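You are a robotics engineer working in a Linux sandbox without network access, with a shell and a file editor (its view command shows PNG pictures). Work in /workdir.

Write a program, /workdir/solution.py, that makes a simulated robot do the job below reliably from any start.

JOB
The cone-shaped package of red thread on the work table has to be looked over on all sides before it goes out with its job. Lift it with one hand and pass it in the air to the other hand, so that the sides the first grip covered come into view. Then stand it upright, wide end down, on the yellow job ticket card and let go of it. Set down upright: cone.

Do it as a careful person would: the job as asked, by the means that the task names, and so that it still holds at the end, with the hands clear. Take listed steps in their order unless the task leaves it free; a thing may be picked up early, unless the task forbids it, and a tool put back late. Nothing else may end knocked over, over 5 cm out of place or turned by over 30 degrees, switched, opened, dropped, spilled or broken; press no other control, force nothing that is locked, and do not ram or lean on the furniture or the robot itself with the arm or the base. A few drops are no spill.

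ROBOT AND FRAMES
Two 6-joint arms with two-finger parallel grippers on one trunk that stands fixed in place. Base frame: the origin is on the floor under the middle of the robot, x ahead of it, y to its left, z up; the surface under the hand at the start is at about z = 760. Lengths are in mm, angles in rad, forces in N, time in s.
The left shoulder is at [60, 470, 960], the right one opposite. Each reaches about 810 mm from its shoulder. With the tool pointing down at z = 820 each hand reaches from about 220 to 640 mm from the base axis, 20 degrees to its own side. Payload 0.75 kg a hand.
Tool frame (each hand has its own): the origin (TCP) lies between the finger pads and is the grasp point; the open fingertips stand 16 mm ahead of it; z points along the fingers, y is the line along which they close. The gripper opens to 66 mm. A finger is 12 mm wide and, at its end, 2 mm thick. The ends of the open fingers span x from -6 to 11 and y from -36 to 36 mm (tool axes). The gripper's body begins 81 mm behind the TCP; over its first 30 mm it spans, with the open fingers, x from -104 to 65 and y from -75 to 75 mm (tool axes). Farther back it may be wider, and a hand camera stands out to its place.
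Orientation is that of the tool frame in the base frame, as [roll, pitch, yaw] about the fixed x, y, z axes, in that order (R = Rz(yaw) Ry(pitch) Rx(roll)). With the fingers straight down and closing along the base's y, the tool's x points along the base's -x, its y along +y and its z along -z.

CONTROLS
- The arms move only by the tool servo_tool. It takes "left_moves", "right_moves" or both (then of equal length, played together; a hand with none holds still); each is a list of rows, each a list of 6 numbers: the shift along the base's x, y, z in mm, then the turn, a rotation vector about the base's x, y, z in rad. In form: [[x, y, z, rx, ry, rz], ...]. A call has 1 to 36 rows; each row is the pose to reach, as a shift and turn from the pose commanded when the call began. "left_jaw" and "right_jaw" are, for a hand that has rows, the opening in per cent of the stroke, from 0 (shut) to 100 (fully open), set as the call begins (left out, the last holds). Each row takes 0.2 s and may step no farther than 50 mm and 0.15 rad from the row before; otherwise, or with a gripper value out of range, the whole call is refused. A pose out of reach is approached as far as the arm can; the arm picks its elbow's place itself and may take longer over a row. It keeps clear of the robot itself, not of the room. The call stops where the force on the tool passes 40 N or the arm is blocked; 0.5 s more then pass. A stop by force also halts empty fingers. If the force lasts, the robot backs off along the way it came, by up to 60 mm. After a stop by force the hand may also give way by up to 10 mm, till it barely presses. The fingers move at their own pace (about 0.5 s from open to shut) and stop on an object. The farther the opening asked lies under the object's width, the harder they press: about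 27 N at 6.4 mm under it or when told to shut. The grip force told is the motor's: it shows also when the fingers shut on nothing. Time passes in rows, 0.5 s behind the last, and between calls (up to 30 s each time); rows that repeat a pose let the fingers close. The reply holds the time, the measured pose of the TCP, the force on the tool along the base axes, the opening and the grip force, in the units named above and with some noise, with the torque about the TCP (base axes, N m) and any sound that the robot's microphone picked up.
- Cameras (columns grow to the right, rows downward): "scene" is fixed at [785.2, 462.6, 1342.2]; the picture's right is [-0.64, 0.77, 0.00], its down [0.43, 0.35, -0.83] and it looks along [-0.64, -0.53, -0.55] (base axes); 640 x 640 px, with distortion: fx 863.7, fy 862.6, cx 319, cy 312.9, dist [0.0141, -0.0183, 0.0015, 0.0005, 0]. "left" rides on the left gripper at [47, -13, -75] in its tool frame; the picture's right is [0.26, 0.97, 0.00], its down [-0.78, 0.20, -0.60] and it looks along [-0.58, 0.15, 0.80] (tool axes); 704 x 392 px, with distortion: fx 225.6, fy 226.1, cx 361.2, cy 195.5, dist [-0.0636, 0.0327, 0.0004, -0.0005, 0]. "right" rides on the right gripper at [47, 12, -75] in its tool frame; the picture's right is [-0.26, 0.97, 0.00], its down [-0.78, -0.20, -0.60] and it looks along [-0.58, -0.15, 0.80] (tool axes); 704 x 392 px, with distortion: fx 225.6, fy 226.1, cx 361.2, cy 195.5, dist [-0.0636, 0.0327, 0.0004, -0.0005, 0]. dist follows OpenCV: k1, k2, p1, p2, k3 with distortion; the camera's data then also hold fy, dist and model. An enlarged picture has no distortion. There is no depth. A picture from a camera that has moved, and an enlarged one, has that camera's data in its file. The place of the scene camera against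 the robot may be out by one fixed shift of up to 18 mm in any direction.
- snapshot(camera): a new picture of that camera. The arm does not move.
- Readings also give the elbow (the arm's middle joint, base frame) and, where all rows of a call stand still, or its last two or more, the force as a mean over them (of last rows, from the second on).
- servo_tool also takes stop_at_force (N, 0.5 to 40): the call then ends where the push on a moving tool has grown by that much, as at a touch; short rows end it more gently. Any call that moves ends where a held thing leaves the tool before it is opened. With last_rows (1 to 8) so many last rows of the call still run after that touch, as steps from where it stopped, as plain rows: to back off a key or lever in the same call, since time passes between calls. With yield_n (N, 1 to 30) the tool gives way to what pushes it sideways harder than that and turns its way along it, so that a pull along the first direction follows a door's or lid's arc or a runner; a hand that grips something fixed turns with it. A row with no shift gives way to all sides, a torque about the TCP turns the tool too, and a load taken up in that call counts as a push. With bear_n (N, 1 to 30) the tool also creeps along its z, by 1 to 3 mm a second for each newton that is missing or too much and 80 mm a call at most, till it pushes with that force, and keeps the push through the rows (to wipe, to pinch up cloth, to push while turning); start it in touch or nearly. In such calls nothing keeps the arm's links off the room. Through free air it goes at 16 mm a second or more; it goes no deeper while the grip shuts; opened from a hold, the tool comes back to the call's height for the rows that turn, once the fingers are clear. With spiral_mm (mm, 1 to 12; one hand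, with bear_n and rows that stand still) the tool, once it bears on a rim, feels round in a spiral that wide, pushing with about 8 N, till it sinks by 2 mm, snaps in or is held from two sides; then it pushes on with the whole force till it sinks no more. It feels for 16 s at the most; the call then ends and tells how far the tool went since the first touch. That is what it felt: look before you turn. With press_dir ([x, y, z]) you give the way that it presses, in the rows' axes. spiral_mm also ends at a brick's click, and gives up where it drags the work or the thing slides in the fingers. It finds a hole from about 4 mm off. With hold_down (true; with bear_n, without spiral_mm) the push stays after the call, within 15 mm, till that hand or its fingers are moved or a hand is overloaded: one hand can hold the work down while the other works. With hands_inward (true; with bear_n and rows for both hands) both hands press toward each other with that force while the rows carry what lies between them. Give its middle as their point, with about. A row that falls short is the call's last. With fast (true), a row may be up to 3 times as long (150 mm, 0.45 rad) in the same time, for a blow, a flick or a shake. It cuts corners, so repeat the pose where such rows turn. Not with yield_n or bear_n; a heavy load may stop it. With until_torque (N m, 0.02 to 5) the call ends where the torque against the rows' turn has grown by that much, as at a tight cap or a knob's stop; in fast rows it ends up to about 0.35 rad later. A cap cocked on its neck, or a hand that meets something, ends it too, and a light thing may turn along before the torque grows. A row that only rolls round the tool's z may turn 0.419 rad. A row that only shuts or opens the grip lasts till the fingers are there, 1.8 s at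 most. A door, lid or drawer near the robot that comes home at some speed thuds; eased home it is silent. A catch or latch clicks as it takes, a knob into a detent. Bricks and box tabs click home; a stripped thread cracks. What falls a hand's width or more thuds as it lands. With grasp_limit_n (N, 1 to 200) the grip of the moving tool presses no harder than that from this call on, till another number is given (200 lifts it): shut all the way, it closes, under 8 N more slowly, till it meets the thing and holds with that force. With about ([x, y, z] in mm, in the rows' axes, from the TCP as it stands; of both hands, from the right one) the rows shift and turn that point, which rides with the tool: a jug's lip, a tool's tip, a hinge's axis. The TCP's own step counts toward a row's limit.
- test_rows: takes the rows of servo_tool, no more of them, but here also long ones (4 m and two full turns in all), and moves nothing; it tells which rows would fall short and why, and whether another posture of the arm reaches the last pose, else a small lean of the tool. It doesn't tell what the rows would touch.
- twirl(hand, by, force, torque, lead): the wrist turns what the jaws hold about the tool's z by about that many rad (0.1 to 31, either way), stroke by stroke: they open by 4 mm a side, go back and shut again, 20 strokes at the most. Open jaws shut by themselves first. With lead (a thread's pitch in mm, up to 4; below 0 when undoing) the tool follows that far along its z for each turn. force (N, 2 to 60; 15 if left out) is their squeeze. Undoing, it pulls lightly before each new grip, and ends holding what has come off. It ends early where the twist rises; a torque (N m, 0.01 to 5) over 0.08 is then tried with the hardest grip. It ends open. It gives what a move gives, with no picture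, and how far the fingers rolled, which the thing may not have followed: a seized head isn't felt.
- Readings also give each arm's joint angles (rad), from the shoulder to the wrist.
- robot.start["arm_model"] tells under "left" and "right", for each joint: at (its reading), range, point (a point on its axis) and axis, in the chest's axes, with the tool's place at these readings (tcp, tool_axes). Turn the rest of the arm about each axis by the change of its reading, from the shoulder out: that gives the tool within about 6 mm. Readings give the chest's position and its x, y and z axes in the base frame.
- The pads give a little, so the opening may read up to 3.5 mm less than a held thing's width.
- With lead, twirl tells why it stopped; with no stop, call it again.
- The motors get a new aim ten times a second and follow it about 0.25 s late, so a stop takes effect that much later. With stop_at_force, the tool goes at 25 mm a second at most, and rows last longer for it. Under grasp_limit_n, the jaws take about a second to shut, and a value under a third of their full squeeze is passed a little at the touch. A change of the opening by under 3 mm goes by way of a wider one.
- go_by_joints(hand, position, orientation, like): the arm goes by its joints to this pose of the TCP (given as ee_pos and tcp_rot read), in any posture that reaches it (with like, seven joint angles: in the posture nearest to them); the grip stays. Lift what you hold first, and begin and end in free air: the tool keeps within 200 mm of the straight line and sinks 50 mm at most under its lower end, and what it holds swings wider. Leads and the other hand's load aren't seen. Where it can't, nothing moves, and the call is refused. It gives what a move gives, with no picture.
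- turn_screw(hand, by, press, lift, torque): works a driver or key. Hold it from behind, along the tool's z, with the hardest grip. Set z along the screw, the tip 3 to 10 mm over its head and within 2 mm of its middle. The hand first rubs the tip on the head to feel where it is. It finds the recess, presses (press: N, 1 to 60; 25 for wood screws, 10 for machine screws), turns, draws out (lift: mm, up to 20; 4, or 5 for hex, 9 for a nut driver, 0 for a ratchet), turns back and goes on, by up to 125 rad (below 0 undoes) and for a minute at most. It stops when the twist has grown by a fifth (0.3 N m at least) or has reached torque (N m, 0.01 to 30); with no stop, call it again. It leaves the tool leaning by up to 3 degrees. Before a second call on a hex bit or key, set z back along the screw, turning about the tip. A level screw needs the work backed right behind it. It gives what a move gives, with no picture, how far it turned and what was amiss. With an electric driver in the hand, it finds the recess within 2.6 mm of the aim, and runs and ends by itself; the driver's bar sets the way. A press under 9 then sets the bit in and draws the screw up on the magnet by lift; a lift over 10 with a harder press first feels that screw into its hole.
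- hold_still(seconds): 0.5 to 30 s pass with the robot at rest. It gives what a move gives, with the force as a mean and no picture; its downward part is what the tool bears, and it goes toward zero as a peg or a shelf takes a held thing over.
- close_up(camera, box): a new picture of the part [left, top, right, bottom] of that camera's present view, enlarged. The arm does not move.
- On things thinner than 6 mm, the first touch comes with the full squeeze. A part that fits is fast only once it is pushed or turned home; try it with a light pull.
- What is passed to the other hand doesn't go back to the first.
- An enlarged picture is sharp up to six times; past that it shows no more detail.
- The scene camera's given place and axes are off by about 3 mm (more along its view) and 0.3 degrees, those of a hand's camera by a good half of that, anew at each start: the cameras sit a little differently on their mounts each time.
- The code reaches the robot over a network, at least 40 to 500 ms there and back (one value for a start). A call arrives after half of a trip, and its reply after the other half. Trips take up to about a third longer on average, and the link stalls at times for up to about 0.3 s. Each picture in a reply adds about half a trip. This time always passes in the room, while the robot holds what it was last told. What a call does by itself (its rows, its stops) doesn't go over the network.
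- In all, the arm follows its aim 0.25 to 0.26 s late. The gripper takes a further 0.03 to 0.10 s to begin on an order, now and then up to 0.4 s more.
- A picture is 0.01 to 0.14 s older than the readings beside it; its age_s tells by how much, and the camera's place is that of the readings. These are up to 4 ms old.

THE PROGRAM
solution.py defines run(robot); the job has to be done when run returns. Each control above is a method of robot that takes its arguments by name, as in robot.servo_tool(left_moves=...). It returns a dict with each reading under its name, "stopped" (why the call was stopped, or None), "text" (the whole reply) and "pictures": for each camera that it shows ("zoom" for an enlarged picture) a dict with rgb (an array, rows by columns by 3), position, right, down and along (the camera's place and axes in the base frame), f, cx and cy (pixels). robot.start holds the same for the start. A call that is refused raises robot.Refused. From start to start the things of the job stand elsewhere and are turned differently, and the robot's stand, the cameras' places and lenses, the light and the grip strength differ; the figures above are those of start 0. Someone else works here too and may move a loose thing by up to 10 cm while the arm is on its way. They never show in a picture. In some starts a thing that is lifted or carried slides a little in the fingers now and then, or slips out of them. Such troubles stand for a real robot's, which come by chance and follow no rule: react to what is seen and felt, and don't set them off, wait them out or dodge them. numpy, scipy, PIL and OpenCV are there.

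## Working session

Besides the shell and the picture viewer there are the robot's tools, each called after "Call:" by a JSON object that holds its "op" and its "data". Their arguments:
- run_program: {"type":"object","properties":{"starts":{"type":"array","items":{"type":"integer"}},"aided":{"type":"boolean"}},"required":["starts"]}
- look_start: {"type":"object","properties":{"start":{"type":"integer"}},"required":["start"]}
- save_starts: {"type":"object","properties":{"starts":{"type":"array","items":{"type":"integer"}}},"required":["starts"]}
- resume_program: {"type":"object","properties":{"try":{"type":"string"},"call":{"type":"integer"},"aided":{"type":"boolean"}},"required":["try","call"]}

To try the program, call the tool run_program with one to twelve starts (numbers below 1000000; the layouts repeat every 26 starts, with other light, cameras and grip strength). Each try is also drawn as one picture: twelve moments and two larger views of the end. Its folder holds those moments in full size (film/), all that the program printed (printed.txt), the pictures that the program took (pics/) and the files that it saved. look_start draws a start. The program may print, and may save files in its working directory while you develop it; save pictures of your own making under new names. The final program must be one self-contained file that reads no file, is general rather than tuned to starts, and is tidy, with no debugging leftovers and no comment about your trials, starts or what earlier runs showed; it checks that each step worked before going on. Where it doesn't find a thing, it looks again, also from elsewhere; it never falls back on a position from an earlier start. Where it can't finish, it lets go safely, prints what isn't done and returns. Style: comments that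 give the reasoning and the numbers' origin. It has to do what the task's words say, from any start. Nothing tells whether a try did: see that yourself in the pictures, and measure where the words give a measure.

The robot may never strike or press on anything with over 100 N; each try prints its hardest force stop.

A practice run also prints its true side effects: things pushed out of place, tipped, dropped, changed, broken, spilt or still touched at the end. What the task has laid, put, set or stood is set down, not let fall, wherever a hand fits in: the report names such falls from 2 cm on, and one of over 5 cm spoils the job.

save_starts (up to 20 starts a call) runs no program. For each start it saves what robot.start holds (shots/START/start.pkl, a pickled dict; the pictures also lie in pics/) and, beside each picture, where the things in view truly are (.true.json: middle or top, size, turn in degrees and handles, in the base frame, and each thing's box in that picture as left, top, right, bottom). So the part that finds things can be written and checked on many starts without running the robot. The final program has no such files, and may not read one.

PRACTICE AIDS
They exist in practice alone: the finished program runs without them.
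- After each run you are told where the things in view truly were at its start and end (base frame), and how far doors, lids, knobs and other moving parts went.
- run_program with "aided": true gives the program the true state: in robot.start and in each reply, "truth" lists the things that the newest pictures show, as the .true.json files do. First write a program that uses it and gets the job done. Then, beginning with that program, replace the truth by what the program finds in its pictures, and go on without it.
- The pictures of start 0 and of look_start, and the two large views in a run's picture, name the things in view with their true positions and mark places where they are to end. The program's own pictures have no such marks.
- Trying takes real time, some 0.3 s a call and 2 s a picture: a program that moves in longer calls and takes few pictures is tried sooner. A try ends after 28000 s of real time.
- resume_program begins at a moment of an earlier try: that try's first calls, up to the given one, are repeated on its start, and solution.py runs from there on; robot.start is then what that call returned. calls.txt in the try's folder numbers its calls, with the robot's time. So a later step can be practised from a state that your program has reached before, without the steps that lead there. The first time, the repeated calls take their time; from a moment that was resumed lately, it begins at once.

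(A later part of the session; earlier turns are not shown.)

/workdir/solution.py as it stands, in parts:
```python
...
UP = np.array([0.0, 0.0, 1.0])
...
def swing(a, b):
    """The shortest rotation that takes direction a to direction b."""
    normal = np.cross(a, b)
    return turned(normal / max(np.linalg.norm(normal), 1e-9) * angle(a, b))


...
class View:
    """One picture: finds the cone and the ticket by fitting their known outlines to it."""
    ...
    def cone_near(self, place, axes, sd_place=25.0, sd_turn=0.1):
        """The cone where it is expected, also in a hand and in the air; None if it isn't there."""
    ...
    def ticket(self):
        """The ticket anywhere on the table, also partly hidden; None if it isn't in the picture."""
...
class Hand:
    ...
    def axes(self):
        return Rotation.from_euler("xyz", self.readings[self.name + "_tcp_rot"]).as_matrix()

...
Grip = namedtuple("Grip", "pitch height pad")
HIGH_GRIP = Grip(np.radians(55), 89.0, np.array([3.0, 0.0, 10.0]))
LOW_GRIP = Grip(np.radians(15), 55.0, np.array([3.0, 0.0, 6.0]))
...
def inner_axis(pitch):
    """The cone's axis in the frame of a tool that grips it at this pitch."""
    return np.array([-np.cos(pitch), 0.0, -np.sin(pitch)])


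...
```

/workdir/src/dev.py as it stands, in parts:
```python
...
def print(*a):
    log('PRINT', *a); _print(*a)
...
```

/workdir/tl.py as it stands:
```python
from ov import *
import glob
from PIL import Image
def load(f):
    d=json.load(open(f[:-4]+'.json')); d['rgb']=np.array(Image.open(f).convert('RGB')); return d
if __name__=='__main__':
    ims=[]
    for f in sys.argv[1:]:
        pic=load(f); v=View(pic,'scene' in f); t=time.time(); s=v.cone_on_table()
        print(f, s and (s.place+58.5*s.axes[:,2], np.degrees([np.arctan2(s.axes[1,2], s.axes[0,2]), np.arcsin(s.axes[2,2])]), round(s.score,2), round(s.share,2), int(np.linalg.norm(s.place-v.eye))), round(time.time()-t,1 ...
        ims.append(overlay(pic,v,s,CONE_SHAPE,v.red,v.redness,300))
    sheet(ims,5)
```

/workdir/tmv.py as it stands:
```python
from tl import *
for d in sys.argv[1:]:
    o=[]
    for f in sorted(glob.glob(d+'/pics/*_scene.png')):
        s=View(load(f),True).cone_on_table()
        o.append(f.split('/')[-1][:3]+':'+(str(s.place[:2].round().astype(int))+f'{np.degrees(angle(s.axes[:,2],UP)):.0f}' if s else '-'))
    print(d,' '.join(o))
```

Call:
{"op": "run_program", "data": {"starts": [68,69,70,71,72,73,74,75,76,77,78,79]}}

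```text
start 68: the program ran to its end; ended at 65 s after 55 calls; force stops 0; side effects: none; picture: runs/027_start68/film.png
truly, at the start (base frame, mm): cone of thread middle [467.0, -284.0, 818.0], turned -171.0 degrees; job ticket middle [342.0, -211.0, 760.0], turned -165.0 degrees; patch pocket pattern middle [502.0, -410.0, 760.0], turned 49.0 degrees; collar pattern middle [630.0, -220.0, 760.0], turned 46.0 degrees
truly, at the end (base frame, mm): cone of thread middle [343.0, -215.0, 819.0], turned -164.0 degrees; job ticket middle [342.0, -213.0, 760.0], turned -165.0 degrees; patch pocket pattern middle [502.0, -410.0, 760.0], turned 49.0 degrees
truly, parts that move: tare key slides from 0 (shut) to 2 (open) mm: -0 at the start, -0 to -0 on the way, -0 at the end; scale power key slides from 0 (shut) to 2 (open) mm: -0 at the start, -0 to -0 on the way, -0 at the end
Done: the cone has changed hands in the air and stands on the ticket.

start 69: the program ran to its end; ended at 75 s after 55 calls; force stops 0; side effects: none; picture: runs/027_start69/film.png
truly, at the start (base frame, mm): cone of thread middle [612.0, 246.0, 818.0], turned 162.0 degrees; job ticket middle [546.0, -184.0, 760.0], turned 118.0 degrees; pencil middle [720.0, 657.0, 845.0], turned 90.0 degrees
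truly, at the end (base frame, mm): cone of thread middle [545.0, -181.0, 819.0], turned 117.0 degrees; job ticket middle [547.0, -183.0, 760.0], turned 118.0 degrees
truly, parts that move: tare key slides from 0 (shut) to 2 (open) mm: -0 at the start, -0 to -0 on the way, -0 at the end; scale power key slides from 0 (shut) to 2 (open) mm: -0 at the start, -0 to -0 on the way, -0 at the end
Done: the cone has changed hands in the air and stands on the ticket.

start 70: the program ran to its end; ended at 83 s after 56 calls; force stops 0; side effects: none; picture: runs/027_start70/film.png
truly, at the start (base frame, mm): cone of thread middle [419.0, 109.0, 818.0], turned -5.0 degrees; job ticket middle [513.0, -92.0, 760.0], turned -88.0 degrees; patch pocket pattern middle [645.0, 65.0, 760.0], turned 94.0 degrees
truly, at the end (base frame, mm): cone of thread middle [513.0, -86.0, 819.0], turned -18.0 degrees; job ticket middle [514.0, -90.0, 760.0], turned -88.0 degrees; collar pattern middle [601.0, 290.0, 760.0], turned 91.0 degrees; patch pocket pattern middle [645.0, 65.0, 760.0], turned 94.0 degrees
truly, parts that move: tare key slides from 0 (shut) to 2 (open) mm: -0 at the start, -0 to -0 on the way, -0 at the end
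Done: the cone has changed hands in the air and stands on the ticket.

start 71: the program ran to its end; ended at 77 s after 54 calls; force stops 0; side effects: none; picture: runs/027_start71/film.png
truly, at the start (base frame, mm): cone of thread middle [466.0, 127.0, 818.0], turned 22.0 degrees; job ticket middle [550.0, -173.0, 760.0], turned 107.0 degrees; collar pattern middle [651.0, 190.0, 760.0], turned 91.0 degrees
truly, at the end (base frame, mm): cone of thread middle [551.0, -169.0, 819.0], turned -4.0 degrees; job ticket middle [550.0, -173.0, 760.0], turned 107.0 degrees; collar pattern middle [651.0, 190.0, 760.0], turned 91.0 degrees
truly, parts that move: tare key slides from 0 (shut) to 2 (open) mm: -0 at the start, -0 to -0 on the way, -0 at the end
Done: the cone has changed hands in the air and stands on the ticket.

start 72: the program ran to its end; ended at 100 s after 62 calls; force stops 0; side effects: none; picture: runs/027_start72/film.png
truly, at the start (base frame, mm): cone of thread middle [445.0, 98.0, 818.0], turned 31.0 degrees; job ticket middle [550.0, -14.0, 760.0], turned -172.0 degrees; collar pattern middle [651.0, 240.0, 760.0], turned 91.0 degrees; patch pocket pattern middle [695.0, 15.0, 760.0], turned 94.0 degrees; placket pattern middle [725.0, 210.0, 760.0], turned 87.0 degrees; pattern weight middle [660.0, 415.0, 780.0], turned 170.0 degrees
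truly, at the end (base frame, mm): cone of thread middle [552.0, -10.0, 819.0], turned 10.0 degrees; job ticket middle [552.0, -12.0, 760.0], turned -172.0 degrees; collar pattern middle [651.0, 240.0, 760.0], turned 91.0 degrees
truly, parts that move: tare key slides from 0 (shut) to 2 (open) mm: -0 at the start, -0 to -0 on the way, -0 at the end; scale power key slides from 0 (shut) to 2 (open) mm: -0 at the start, -0 to -0 on the way, -0 at the end
Setback: the cone isn't where it was.
Done: the cone has changed hands in the air and stands on the ticket.

start 73: the program ran to its end; ended at 74 s after 55 calls; force stops 0; side effects: none; picture: runs/027_start73/film.png
truly, at the start (base frame, mm): cone of thread middle [440.0, 191.0, 818.0], turned 66.0 degrees; job ticket middle [478.0, -159.0, 760.0], turned 99.0 degrees; collar pattern middle [601.0, 240.0, 760.0], turned 91.0 degrees; placket pattern middle [675.0, 210.0, 760.0], turned 87.0 degrees; patch pocket pattern middle [645.0, 15.0, 760.0], turned 94.0 degrees; pattern weight middle [610.0, 415.0, 780.0], turned 170.0 degrees; tare key middle [788.0, 219.0, 815.0], slid to -0.0 (shut 0.0, open 2.0); pattern weight middle [695.0, 400.0, 780.0], turned 90.0 degrees; pattern weight middle [605.0, 500.0, 780.0], turned -150.0 degrees
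truly, at the end (base frame, mm): cone of thread middle [483.0, -157.0, 819.0], turned 43.0 degrees; job ticket middle [481.0, -160.0, 760.0], turned 100.0 degrees; collar pattern middle [601.0, 240.0, 760.0], turned 91.0 degrees; placket pattern middle [675.0, 210.0, 760.0], turned 87.0 degrees
truly, parts that move: tare key slides from 0 (shut) to 2 (open) mm: -0 at the start, -0 to -0 on the way, -0 at the end; scale power key slides from 0 (shut) to 2 (open) mm: -0 at the start, -0 to -0 on the way, -0 at the end
Done: the cone has changed hands in the air and stands on the ticket.

start 74: the program ran to its end; ended at 70 s after 53 calls; force stops 0; side effects: none; picture: runs/027_start74/film.png
truly, at the start (base frame, mm): cone of thread middle [430.0, 37.0, 818.0], turned -54.0 degrees; job ticket middle [567.0, -156.0, 760.0], turned -174.0 degrees; collar pattern middle [601.0, 190.0, 760.0], turned 91.0 degrees; patch pocket pattern middle [645.0, -35.0, 760.0], turned 94.0 degrees; placket pattern middle [675.0, 160.0, 760.0], turned 87.0 degrees
truly, at the end (base frame, mm): cone of thread middle [567.0, -155.0, 819.0], turned -70.0 degrees; job ticket middle [568.0, -155.0, 760.0], turned -174.0 degrees; collar pattern middle [601.0, 190.0, 760.0], turned 91.0 degrees; pattern weight middle [610.0, 365.0, 780.0], turned 170.0 degrees; placket pattern middle [675.0, 160.0, 760.0], turned 87.0 degrees
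truly, parts that move: tare key slides from 0 (shut) to 2 (open) mm: -0 at the start, -0 to -0 on the way, -0 at the end; scale power key slides from 0 (shut) to 2 (open) mm: -0 at the start, -0 to -0 on the way, -0 at the end
Done: the cone has changed hands in the air and stands on the ticket.

start 75: the program ran to its end; ended at 108 s after 89 calls; force stops 0; side effects: none; picture: runs/027_start75/film.png
truly, at the start (base frame, mm): cone of thread middle [412.0, 145.0, 818.0], turned -121.0 degrees; job ticket middle [450.0, 7.0, 760.0], turned 151.0 degrees; collar pattern middle [601.0, 240.0, 760.0], turned 91.0 degrees; patch pocket pattern middle [645.0, 15.0, 760.0], turned 94.0 degrees; pattern weight middle [610.0, 415.0, 780.0], turned 170.0 degrees; placket pattern middle [675.0, 210.0, 760.0], turned 87.0 degrees
truly, at the end (base frame, mm): cone of thread middle [444.0, 20.0, 819.0], turned -126.0 degrees; job ticket middle [446.0, 19.0, 760.0], turned 149.0 degrees; collar pattern middle [601.0, 240.0, 760.0], turned 91.0 degrees; pattern weight middle [610.0, 415.0, 780.0], turned 170.0 degrees; placket pattern middle [675.0, 210.0, 760.0], turned 87.0 degrees
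truly, parts that move: tare key slides from 0 (shut) to 2 (open) mm: -0 at the start, -0 to -0 on the way, -0 at the end; scale power key slides from 0 (shut) to 2 (open) mm: -0 at the start, -0 to -0 on the way, -0 at the end
Setback: the cone has slipped out of the left hand.
Setback: the cone has slipped out of the left hand.
Done: the cone has changed hands in the air and stands on the ticket.

start 76: the program ran to its end; ended at 89 s after 55 calls; force stops 0; side effects: none; picture: runs/027_start76/film.png
truly, at the start (base frame, mm): cone of thread middle [429.0, 191.0, 818.0], turned -82.0 degrees; job ticket middle [421.0, -169.0, 760.0], turned -88.0 degrees
truly, at the end (base frame, mm): cone of thread middle [419.0, -166.0, 819.0], turned -102.0 degrees; job ticket middle [422.0, -168.0, 760.0], turned -88.0 degrees; collar pattern middle [601.0, 240.0, 760.0], turned 91.0 degrees; pattern weight middle [610.0, 415.0, 780.0], turned 170.0 degrees
truly, parts that move: tare key slides from 0 (shut) to 2 (open) mm: -0 at the start, -0 to -0 on the way, -0 at the end
Done: the cone has changed hands in the air and stands on the ticket.

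start 77: the program ran to its end; ended at 78 s after 61 calls; force stops 0; side effects: none; picture: runs/027_start77/film.png
truly, at the start (base frame, mm): cone of thread middle [452.0, 99.0, 818.0], turned 18.0 degrees; job ticket middle [435.0, -95.0, 760.0], turned -106.0 degrees; collar pattern middle [651.0, 90.0, 760.0], turned 91.0 degrees; pattern weight middle [660.0, 265.0, 780.0], turned 170.0 degrees
truly, at the end (base frame, mm): cone of thread middle [439.0, -85.0, 819.0], turned 10.0 degrees; job ticket middle [436.0, -91.0, 760.0], turned -106.0 degrees; pattern weight middle [660.0, 265.0, 780.0], turned 170.0 degrees; collar pattern middle [651.0, 90.0, 760.0], turned 91.0 degrees; pattern weight middle [655.0, 350.0, 780.0], turned -150.0 degrees
truly, parts that move: tare key slides from 0 (shut) to 2 (open) mm: -0 at the start, -0 to -0 on the way, -0 at the end; scale power key slides from 0 (shut) to 2 (open) mm: -0 at the start, -0 to -0 on the way, -0 at the end
Done: the cone has changed hands in the air and stands on the ticket.

start 78: the program ran to its end; ended at 95 s after 83 calls; force stops 0; side effects: none; picture: runs/027_start78/film.png
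truly, at the start (base frame, mm): cone of thread middle [456.0, 152.0, 818.0], turned -16.0 degrees; job ticket middle [408.0, 27.0, 760.0], turned -167.0 degrees; collar pattern middle [651.0, 290.0, 760.0], turned 91.0 degrees; patch pocket pattern middle [695.0, 65.0, 760.0], turned 94.0 degrees
truly, at the end (base frame, mm): cone of thread middle [410.0, 34.0, 819.0], turned -25.0 degrees; job ticket middle [410.0, 31.0, 760.0], turned -167.0 degrees; collar pattern middle [651.0, 290.0, 760.0], turned 91.0 degrees
truly, parts that move: tare key slides from 0 (shut) to 2 (open) mm: -0 at the start, -0 to -0 on the way, -0 at the end
Setback: the cone has slipped out of the left hand.
Setback: the cone isn't where it was.
Done: the cone has changed hands in the air and stands on the ticket.

start 79: the program ran to its end; ended at 63 s after 53 calls; force stops 0; side effects: none; picture: runs/027_start79/film.png
truly, at the start (base frame, mm): cone of thread middle [518.0, 41.0, 818.0], turned -123.0 degrees; job ticket middle [473.0, -114.0, 760.0], turned -133.0 degrees; collar pattern middle [601.0, 240.0, 760.0], turned 91.0 degrees; placket pattern middle [675.0, 210.0, 760.0], turned 87.0 degrees; patch pocket pattern middle [645.0, 15.0, 760.0], turned 94.0 degrees; pattern weight middle [610.0, 415.0, 780.0], turned 170.0 degrees; tare key middle [788.0, 219.0, 815.0], slid to -0.0 (shut 0.0, open 2.0); pattern weight middle [695.0, 400.0, 780.0], turned 90.0 degrees
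truly, at the end (base frame, mm): cone of thread middle [471.0, -111.0, 819.0], turned -136.0 degrees; job ticket middle [473.0, -114.0, 760.0], turned -133.0 degrees; collar pattern middle [601.0, 240.0, 760.0], turned 91.0 degrees; pattern weight middle [610.0, 415.0, 780.0], turned 170.0 degrees; placket pattern middle [675.0, 210.0, 760.0], turned 87.0 degrees
truly, parts that move: tare key slides from 0 (shut) to 2 (open) mm: -0 at the start, -0 to -0 on the way, -0 at the end; scale power key slides from 0 (shut) to 2 (open) mm: -0 at the start, -0 to -0 on the way, -0 at the end
Done: the cone has changed hands in the air and stands on the ticket.
```

```bash
cd /workdir && cp solution.py good_027.py && python3 tmv.py runs/026_start{58,65,66,67} runs/027_start{72,75,78}; python3 - <<'E'
import sys; sys.argv=['x']
from tl import *
for f in sorted(glob.glob('runs/027_start75/pics/*_scene.png')):
    print(f[-13:], View(load(f),True).ticket().place)
for f in sorted(glob.glob('runs/027_start75/pics/*_zoom.png')):
    v=View(load(f),False); t=v.ticket(); c=v.cone_near(t.place+15*UP,np.eye(3),40.,.15)
    print(f[-12:], t.place, c and (t.place-c.place, np.degrees(c.axes[:2,2])))
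E
tail -26 runs/027_start75/calls.txt | tr '\n' ';'; ls runs/027_start75/pics | grep png | tail -14 | tr '\n' ' '
```

```text
runs/026_start58 000:[408  66]0 006:[408  66]0 007:[408  66]0 025:[410  57]0 026:[410  57]0
runs/026_start65 000:[497 156]0 006:[497 156]0 007:[497 156]0 015:[430 120]0 016:[430 120]0 036:[433 134]0 037:[433 134]0 055:[434 154]0 056:[434 153]0
runs/026_start66 000:[443 101]0 006:- 007:- 010:[443 100]0 022:[391  39]0 023:[391  39]0 041:[400  39]0 042:[400  39]0
runs/026_start67 000:[449 186]0 007:[449 186]0 008:[449 186]0 016:[451 287]0 017:[451 287]0
runs/027_start72 000:[442 108]0 007:[442 108]0 008:[442 108]0 016:[462 157]0 017:[462 157]0
runs/027_start75 000:[409 136]0 006:[409 136]0 007:[409 136]0 028:[463  15]1 029:[463  15]1 049:[452  28]1 050:[452  28]1
runs/027_start78 000:[454 168]0 006:[454 168]0 007:[454 168]0 027:[453 164]0 028:[454 164]0 038:[471 233]1 039:[471 233]1
000_scene.png [447.8  -1.  760.9]
006_scene.png [448.1  -0.7 761.3]
007_scene.png [448.   -0.8 761.1]
028_scene.png [447.    0.5 761. ]
029_scene.png [447.    0.5 761. ]
049_scene.png [440.5   9.8 760.8]
050_scene.png [440.5   9.8 760.9]
089_zoom.png [442.8  14.2 765.3] (array([ 15.1,  -7.5, -41.2]), array([-4.4,  2.6]))
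092_zoom.png [442.5  13.9 765.6] (array([  0.1,  -1.7, -16.9]), array([-1.2,  1.1]))
097_zoom.png [445.1  14.7 765.4] (array([0.5, 0.4, 0.6]), array([-1.1,  0.8]))
104_zoom.png [445.   14.4 765.4] (array([0.3, 0.7, 1.7]), array([-0.9,  0.5]))
64 78.7 s servo_tool;65 78.8 s snapshot;66 80.6 s servo_tool;67 82.2 s servo_tool;68 84.3 s servo_tool;69 87.1 s servo_tool;70 87.2 s snapshot;71 89.0 s servo_tool;72 89.1 s snapshot;73 90.8 s servo_tool;74 91.0 s snapshot;75 91.3 s close_up;76 92.9 s servo_tool;77 93.0 s snapshot;78 93.3 s close_up;79 95.4 s servo_tool;80 96.5 s servo_tool;81 96.6 s snapshot;82 96.8 s close_up;83 98.4 s servo_tool;84 100.4 s servo_tool;85 102.0 s servo_tool;86 105.5 s servo_tool;87 105.6 s snapshot;88 105.9 s close_up;89 107.6 s servo_tool;070_right.png 072_right.png 075_right.png 077_right.png 083_right.png 086_right.png 088_left.png 089_zoom.png 091_left.png 092_zoom.png 096_left.png 097_zoom.png 103_left.png 104_zoom.png 
```

View /workdir/runs/027_start75/film.png

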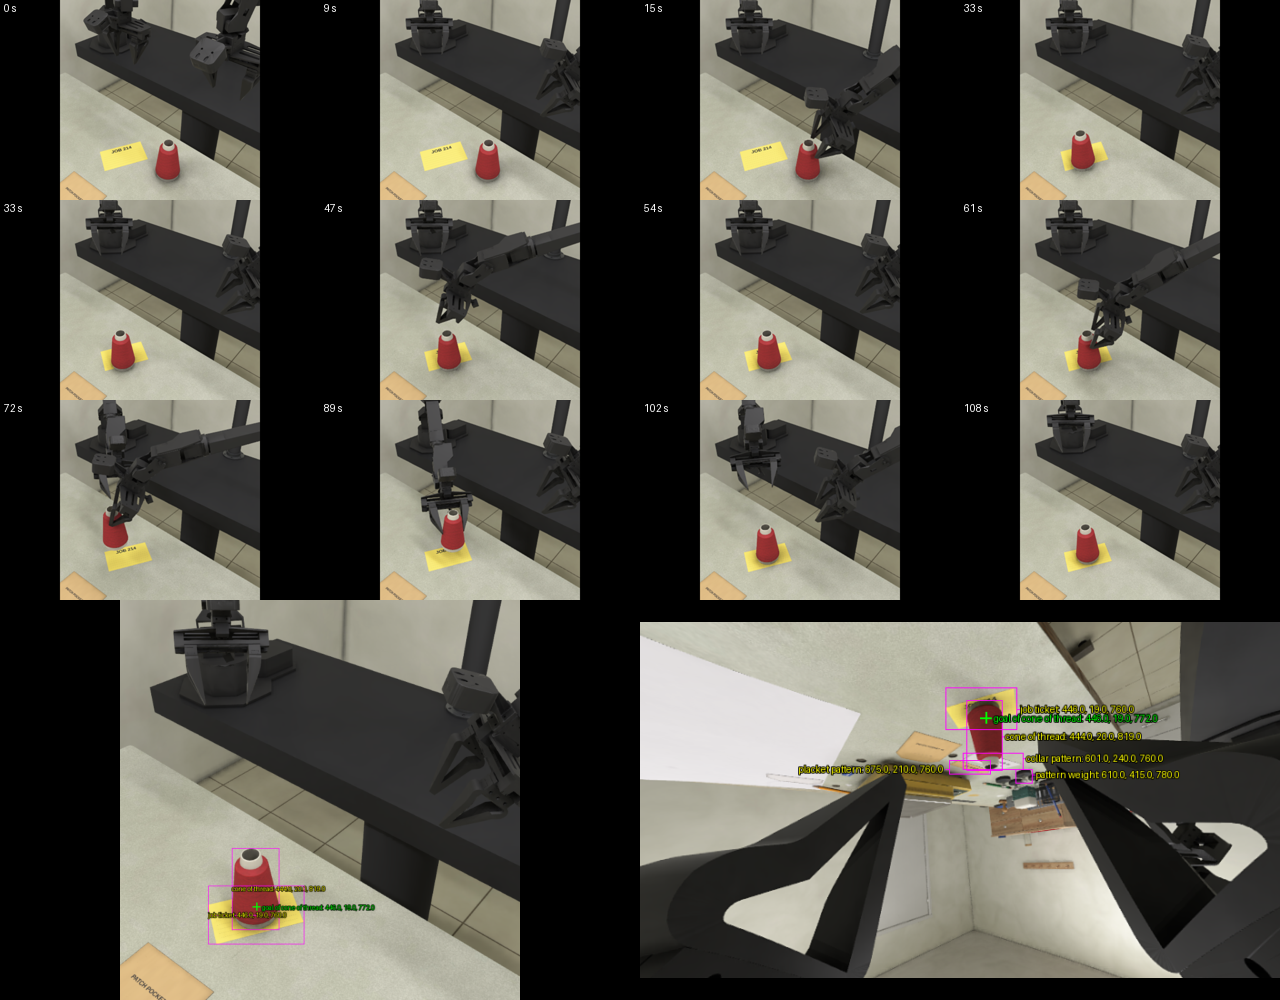

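```bash
cd /workdir && python3 - <<'E'
import glob,re
rows=[]
for f in sorted(glob.glob('runs/*/log.txt')):
    t=open(f).read()
    src=open(f.replace('log.txt','solution.py')).read()
    if 'HIGH_GRIP' not in src: continue
    inj = any(k in src for k in ('_topple','inj','INJ'))
    g=re.findall(r'jaws 0 w ([\d.]+) ([\d.]+)',t)
    if not g: continue
    n=t.count('slipped out'); hs=re.findall(r'in hand: pad height ([\d.-]+)',t)
    rows.append((float(g[0][1]),f.split('/')[1],n,g[0][0],hs[:8]))
for r in sorted(rows): print(r)
E
```

```text
(17.1, '013_start14', 0, '0.1', ['79.0', '87.5', '87.9', '52.4', '52.1'])
(17.3, '018_start22', 1, '0.2', ['77.7', '89.6', '89.5', '52.5', '59.7'])
(17.6, '012_start14', 0, '0.0', ['89.1', '88.9', '52.3', '52.4'])
(19.8, '011_start9', 0, '48.5', ['89.8', '90.4', '52.9', '52.8'])
(19.9, '009_start9', 1, '48.7', [])
(20.1, '018_start18', 2, '0.0', ['80.6', '88.8', '88.8', '53.9', '53.8'])
(20.2, '017_start9', 1, '48.8', ['93.5', '93.8', '52.9', '80.4', '80.3', '80.2', '84.1', '84.5'])
(21.0, '012_start0', 0, '0.0', ['88.6', '89.8', '54.2', '54.4'])
(21.0, '013_start0', 0, '0.0', ['75.9', '88.7', '88.5', '54.0', '53.4'])
(22.6, '011_start17', 0, '49.3', ['88.1', '90.7', '53.5', '57.5'])
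(22.6, '019_start17', 2, '49.2', ['88.1', '88.9', '89.5', '53.6', '54.1', '53.6', '53.7', '60.7'])
(22.7, '012_start6', 0, '0.0', ['89.1', '89.1', '53.0', '53.0'])
(22.7, '013_start15', 0, '0.1', ['87.4', '88.9', '52.1', '51.8'])
(22.8, '010_start14', 0, '49.5', [])
(22.8, '013_start3', 0, '0.0', [])
(22.8, '019_start22', 2, '48.6', ['88.1', '90.9', '53.7', '53.4', '53.8', '53.7', '53.6', '53.7'])
(22.8, '020_start17', 1, '49.2', ['87.8', '89.9', '54.3', '54.1', '54.5', '54.2'])
(22.9, '009_start12', 0, '48.8', [])
(22.9, '015_start12', 1, '49.5', ['87.0', '88.7', '55.6', '77.5', '77.4'])
(23.0, '016_start12', 2, '49.2', ['88.6', '91.9', '53.8', '123.6', '124.0'])
(23.1, '010_start17', 1, '49.0', [])
(23.1, '010_start22', 0, '48.7', [])
(23.4, '020_start22', 0, '48.5', ['94.1', '94.5', '53.3', '53.1', '53.3', '52.9'])
(23.8, '018_start3', 0, '0.2', ['91.0', '93.3', '51.0', '51.2'])
(24.3, '018_start5', 3, '0.1', ['76.9', '95.9', '96.3', '54.6', '58.1'])
(24.3, '020_start2', 0, '49.9', ['89.8', '90.4', '52.2', '52.5', '52.4', '52.3'])
(24.7, '018_start23', 0, '0.0', ['79.1', '88.3', '88.6', '53.9', '53.9'])
(24.8, '019_start2', 0, '49.9', ['89.6', '90.0', '53.6', '53.6', '53.4', '53.6'])
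(24.9, '019_start11', 0, '48.6', ['90.2', '89.9', '51.7', '55.1', '55.1', '55.0'])
(25.1, '009_start11', 0, '48.5', [])
(25.3, '009_start2', 0, '49.7', [])
(25.4, '013_start23', 0, '0.2', ['78.4', '78.7', '89.9', '90.2', '52.1', '52.5'])
(25.4, '018_start13', 0, '0.0', ['78.7', '89.0', '89.0', '53.6', '53.6'])
(25.6, '011_start25', 0, '48.5', ['87.1', '87.2', '53.5', '53.3'])
(25.6, '012_start20', 1, '0.0', ['79.1', '88.5', '89.3', '53.2', '53.0'])
(26.1, '012_start8', 0, '0.1', ['78.7', '88.4', '88.4', '52.9', '52.6'])
(26.2, '013_start21', 1, '0.0', ['80.8', '89.0', '89.3', '89.5', '55.6', '55.5'])
(26.8, '009_start0', 0, '49.0', [])
(26.9, '019_start0', 0, '48.8', ['88.3', '88.3', '53.7', '53.5', '56.9', '56.7'])
(27.0, '010_start18', 0, '49.4', [])
(27.1, '017_start0', 2, '49.0', ['87.8', '88.1', '53.3', '76.8', '76.5', '77.0'])
(27.3, '016_start16', 1, '49.0', ['87.5', '87.7', '52.4', '77.7', '76.5'])
(27.4, '015_start16', 1, '48.9', ['88.1', '88.1', '53.4', '53.4'])
(27.9, '019_start16', 0, '48.5', ['88.4', '88.9', '54.4', '54.4', '54.5', '54.2'])
(28.3, '009_start16', 0, '48.5', [])
(28.5, '011_start16', 0, '48.3', ['88.0', '87.8', '56.3', '56.2'])
(29.4, '010_start6', 0, '49.6', [])
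(30.8, '009_start5', 0, '49.1', [])
(31.5, '017_start23', 0, '48.1', ['90.3', '90.5', '52.5', '77.8', '78.3'])
(32.3, '010_start23', 0, '47.9', [])
(32.4, '010_start24', 0, '49.9', [])
(32.4, '015_start7', 1, '50.7', ['86.8', '87.0', '55.5', '55.1', '78.1', '77.8'])
(32.6, '016_start7', 1, '49.4', ['89.3', '89.9', '52.0', '76.7', '77.0'])
(32.7, '009_start4', 0, '49.1', [])
(32.7, '009_start8', 0, '49.5', [])
(32.7, '010_start19', 0, '49.3', [])
(32.7, '010_start20', 0, '49.4', [])
(32.7, '016_start24', 2, '49.1', ['90.6', '91.0', '51.1', '77.7', '77.6'])
(32.7, '017_start20', 1, '49.8', ['89.1', '91.8', '54.6', '80.9', '87.8'])
(32.8, '010_start13', 0, '49.0', [])
(32.8, '015_start24', 2, '49.3', ['90.2', '90.8', '51.8', '51.8', '77.2', '77.4'])
(32.8, '016_start20', 0, '49.7', ['89.5', '93.6', '53.2', '61.8'])
(32.8, '017_start10', 1, '49.0', ['89.6', '89.5', '55.2', '80.5', '78.4'])
(32.9, '006_start10', 0, '49.3', [])
(32.9, '008_start10', 0, '49.6', [])
(33.0, '009_start3', 0, '48.8', [])
(33.0, '010_start21', 1, '48.2', [])
(33.0, '017_start15', 0, '49.2', ['88.7', '88.6', '54.7', '70.3'])
(33.0, '020_start19', 0, '49.3', ['88.7', '88.8', '53.7', '53.7', '53.7', '53.5'])
(33.1, '015_start1', 4, '49.2', ['87.3', '87.6', '53.8', '59.9', '77.2', '77.7'])
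(33.1, '015_start20', 4, '50.0', ['87.7', '91.5', '53.5', '53.3', '75.7', '75.5'])
(33.1, '016_start1', 1, '49.0', ['87.2', '86.9', '53.9', '75.8', '75.5'])
(33.1, '020_start4', 0, '49.2', ['88.1', '92.0', '53.1', '53.4', '76.3', '76.6'])
(33.1, '020_start7', 0, '49.4', ['89.0', '89.6', '52.1', '52.0', '51.6', '52.1'])
(33.3, '009_start1', 0, '48.7', [])
(33.3, '009_start7', 0, '49.9', [])
(33.5, '010_start15', 0, '49.8', [])
```

```bash
cd /workdir && cat > thold.py <<'E'
import glob,json,sys,os
from PIL import Image
from multiprocessing import Pool
exec(open('solution.py').read())
CAM={'left':([47,-13,-75],[[0.26,0.97,0],[-0.78,0.20,-0.60],[-0.58,0.15,0.80]]),'right':([47,12,-75],[[-0.26,0.97,0],[-0.78,-0.20,-0.60],[-0.58,-0.15,0.80]])}
def one(d):
    o=[]
    for f in sorted(glob.glob(d+'/pics/*_left.png')+glob.glob(d+'/pics/*_right.png')):
        n=f.split('/')[-1][:-4].split('_')
        if n[0]=='000': continue
        p=json.load(open(f[:-4]+'.json')); p['rgb']=np.array(Image.open(f).convert('RGB'))
        u,_,vt=np.linalg.svd(np.array(CAM[n[1]][1])); A=u@vt
        p.update(position=CAM[n[1]][0],right=A[0],down=A[1],along=A[2])
        v=View(p,False)
        if v.red.sum()<12000: continue
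        fits=[]
        for g in HIGH_GRIP,LOW_GRIP:
            ax=inner_axis(g.pitch); c=v.cone_near(g.pad-g.height*ax,swing(UP,ax),15.,.25)
            if c: fits.append(c)
        if not fits: continue
        c=max(fits,key=lambda c:c.score); ax=c.axes[:,2]; r=HIGH_GRIP.pad-c.place; h=r@ax
        if np.linalg.norm(r-h*ax)<12: o.append(f'{int(n[0])}{n[1][0]}:{h:.0f}')
    t=open(d+'/printed.txt').read()
    return d[5:]+f' slips={t.count("slipped")} '+' '.join(o)
with Pool(2) as P:
    for r in P.imap(one,sorted(glob.glob('runs/02[4-7]_*'))): print(r)
E
time OMP_NUM_THREADS=1 python3 thold.py
```

```text
024_start32 slips=0 16l:110 18l:90 22l:90 24l:90 34r:53 40r:53 42r:53
024_start33 slips=3 21l:90 24l:90 44l:89 48l:88 68l:111 70l:89 93l:89 96l:88 99l:87 102l:87 113r:51 115r:51 118r:55 124r:55 126r:55
024_start34 slips=0 16l:90 20l:90 22l:90 34r:54 40r:53 43r:53
024_start35 slips=0 14l:111 16l:88 20l:88 22l:88 34r:52 36r:53 43r:54 45r:54
024_start36 slips=0 16l:90 20l:90 22l:90 32r:55 38r:54 41r:55
024_start37 slips=2 20l:90 24l:92 27l:93 39r:52 46r:52 49r:52 92r:75 110r:77 112r:77 116r:78 118r:78 166r:75 168r:77 185r:77 189r:77 191r:83
024_start38 slips=0 32l:89 36l:89 38l:89 50r:55 56r:55 59r:55
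024_start39 slips=1 18l:88 39l:89 43l:89 45l:93 57r:55 63r:54 66r:57
024_start40 slips=0 16l:89 20l:89 22l:89 34r:54 40r:53 43r:53
024_start41 slips=0 21l:89 25l:90 27l:90 40r:54 47r:54 49r:54
024_start42 slips=0 17r:88 22r:88 24r:88 36l:53 42l:52 45l:57
024_start43 slips=0 20l:89 24l:89 27l:92 36r:55 43r:54 45r:56
025_start44 slips=0 18l:90 22l:89 25l:89 37r:55 43r:55 46r:55
025_start45 slips=0 18l:89 20l:89 24l:94 27l:100 36r:53 42r:53 45r:53
025_start46 slips=1 18l:89 39l:89 43l:89 45l:89 57r:55 64r:55 66r:56
025_start47 slips=0 27l:91 31l:91 33l:91 45r:53 51r:53 54r:53
025_start48 slips=0 18l:89 22l:90 24l:90 36r:54 42r:53 45r:53
025_start49 slips=3 18l:90 39l:90 60l:89 81l:89 85l:89 87l:89 100r:54 102r:54 108r:54 110r:54
025_start50 slips=0 16l:88 20l:88 22l:88 34r:55 40r:54 43r:54
025_start51 slips=0 16l:90 18l:89 22l:89 24l:89 36r:54 38r:51 44r:51 47r:51
025_start52 slips=0 29l:89 33l:89 35l:93 47r:54 53r:54 55r:56
025_start53 slips=1 27l:91 46l:89 50l:89 52l:89 62r:55 68r:55 71r:55
025_start59 slips=0 18l:89 22l:89 25l:89 39r:56 46r:56 48r:56
025_start63 slips=0 29l:89 33l:89 35l:89 47r:52 53r:53 56r:53
026_start54 slips=0 16l:90 20l:90 22l:90 34r:53 40r:53 43r:53
026_start55 slips=0 16l:110 18l:90 22l:95 24l:95 34r:55 40r:55 42r:55
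026_start56 slips=0 18l:89 22l:90 24l:90 36r:52 42r:52 44r:52
026_start57 slips=0 23l:90 27l:90 29l:90 41r:54 48r:54 51r:54
026_start58 slips=1 16l:90 35l:90 37l:86 39l:91 43l:92 45l:92 55r:54 61r:54 64r:54
026_start60 slips=0 18l:90 22l:90 25l:91 34r:53 41r:53 43r:53
026_start61 slips=0 16l:90 20l:90 22l:90 34r:54 40r:54 43r:54
026_start62 slips=0 18l:90 22l:90 24l:90 34r:54 41r:54 43r:54
026_start64 slips=0 16l:90 20l:89 22l:90 34r:55 40r:55 43r:55
026_start65 slips=2 25l:89 27l:88 46l:89 65l:90 69l:90 71l:90 83r:56 85r:55 92r:55 94r:55
026_start66 slips=1 32l:88 53l:90 57l:95 59l:95 71r:53 77r:52 79r:52
026_start67 slips=0 26l:88 29l:90 33l:90 36l:90 48r:55 55r:55 57r:55
027_start68 slips=0 17r:90 22r:89 24r:89 36l:54 42l:54 45l:54
027_start69 slips=0 20l:89 24l:89 26l:89 35r:53 42r:53 45r:53
027_start70 slips=0 18l:88 22l:89 25l:92 37r:55 44r:55 46r:55
027_start71 slips=0 18l:89 22l:90 25l:90 34r:55 41r:54 43r:54
027_start72 slips=0 26l:90 30l:90 33l:90 45r:54 52r:54 54r:54
027_start73 slips=0 18l:90 22l:90 25l:90 37r:54 43r:54 46r:54
027_start74 slips=0 16l:90 20l:90 22l:90 34r:54 40r:53 43r:53
027_start75 slips=2 16l:89 20l:88 40l:88 59l:90 63l:90 65l:90 77r:55 83r:54 86r:57
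027_start76 slips=0 19l:88 23l:88 26l:92 38r:54 45r:54 47r:56
027_start77 slips=0 18l:91 22l:91 24l:91 39r:53 45r:53 48r:53
027_start78 slips=1 18l:89 50l:89 54l:89 57l:89 69r:54 75r:54 77r:54
027_start79 slips=0 18l:89 22l:89 24l:89 34r:53 40r:53 43r:53
real	0m24.999s
user	0m47.737s
sys	0m0.653s
```

```bash
cd /workdir && cmp solution.py runs/027_start79/solution.py && echo same; cat runs/02[5-7]_*/printed.txt | sort | uniq -c; grep -l slipped runs/02[5-7]_*/printed.txt | wc -l; grep -l "where it was" runs/02[5-7]_*/printed.txt | wc -l
```

```text
same
     36 Done: the cone has changed hands in the air and stands on the ticket.
     12 Setback: the cone has slipped out of the left hand.
      9 Setback: the cone isn't where it was.
8
9
```

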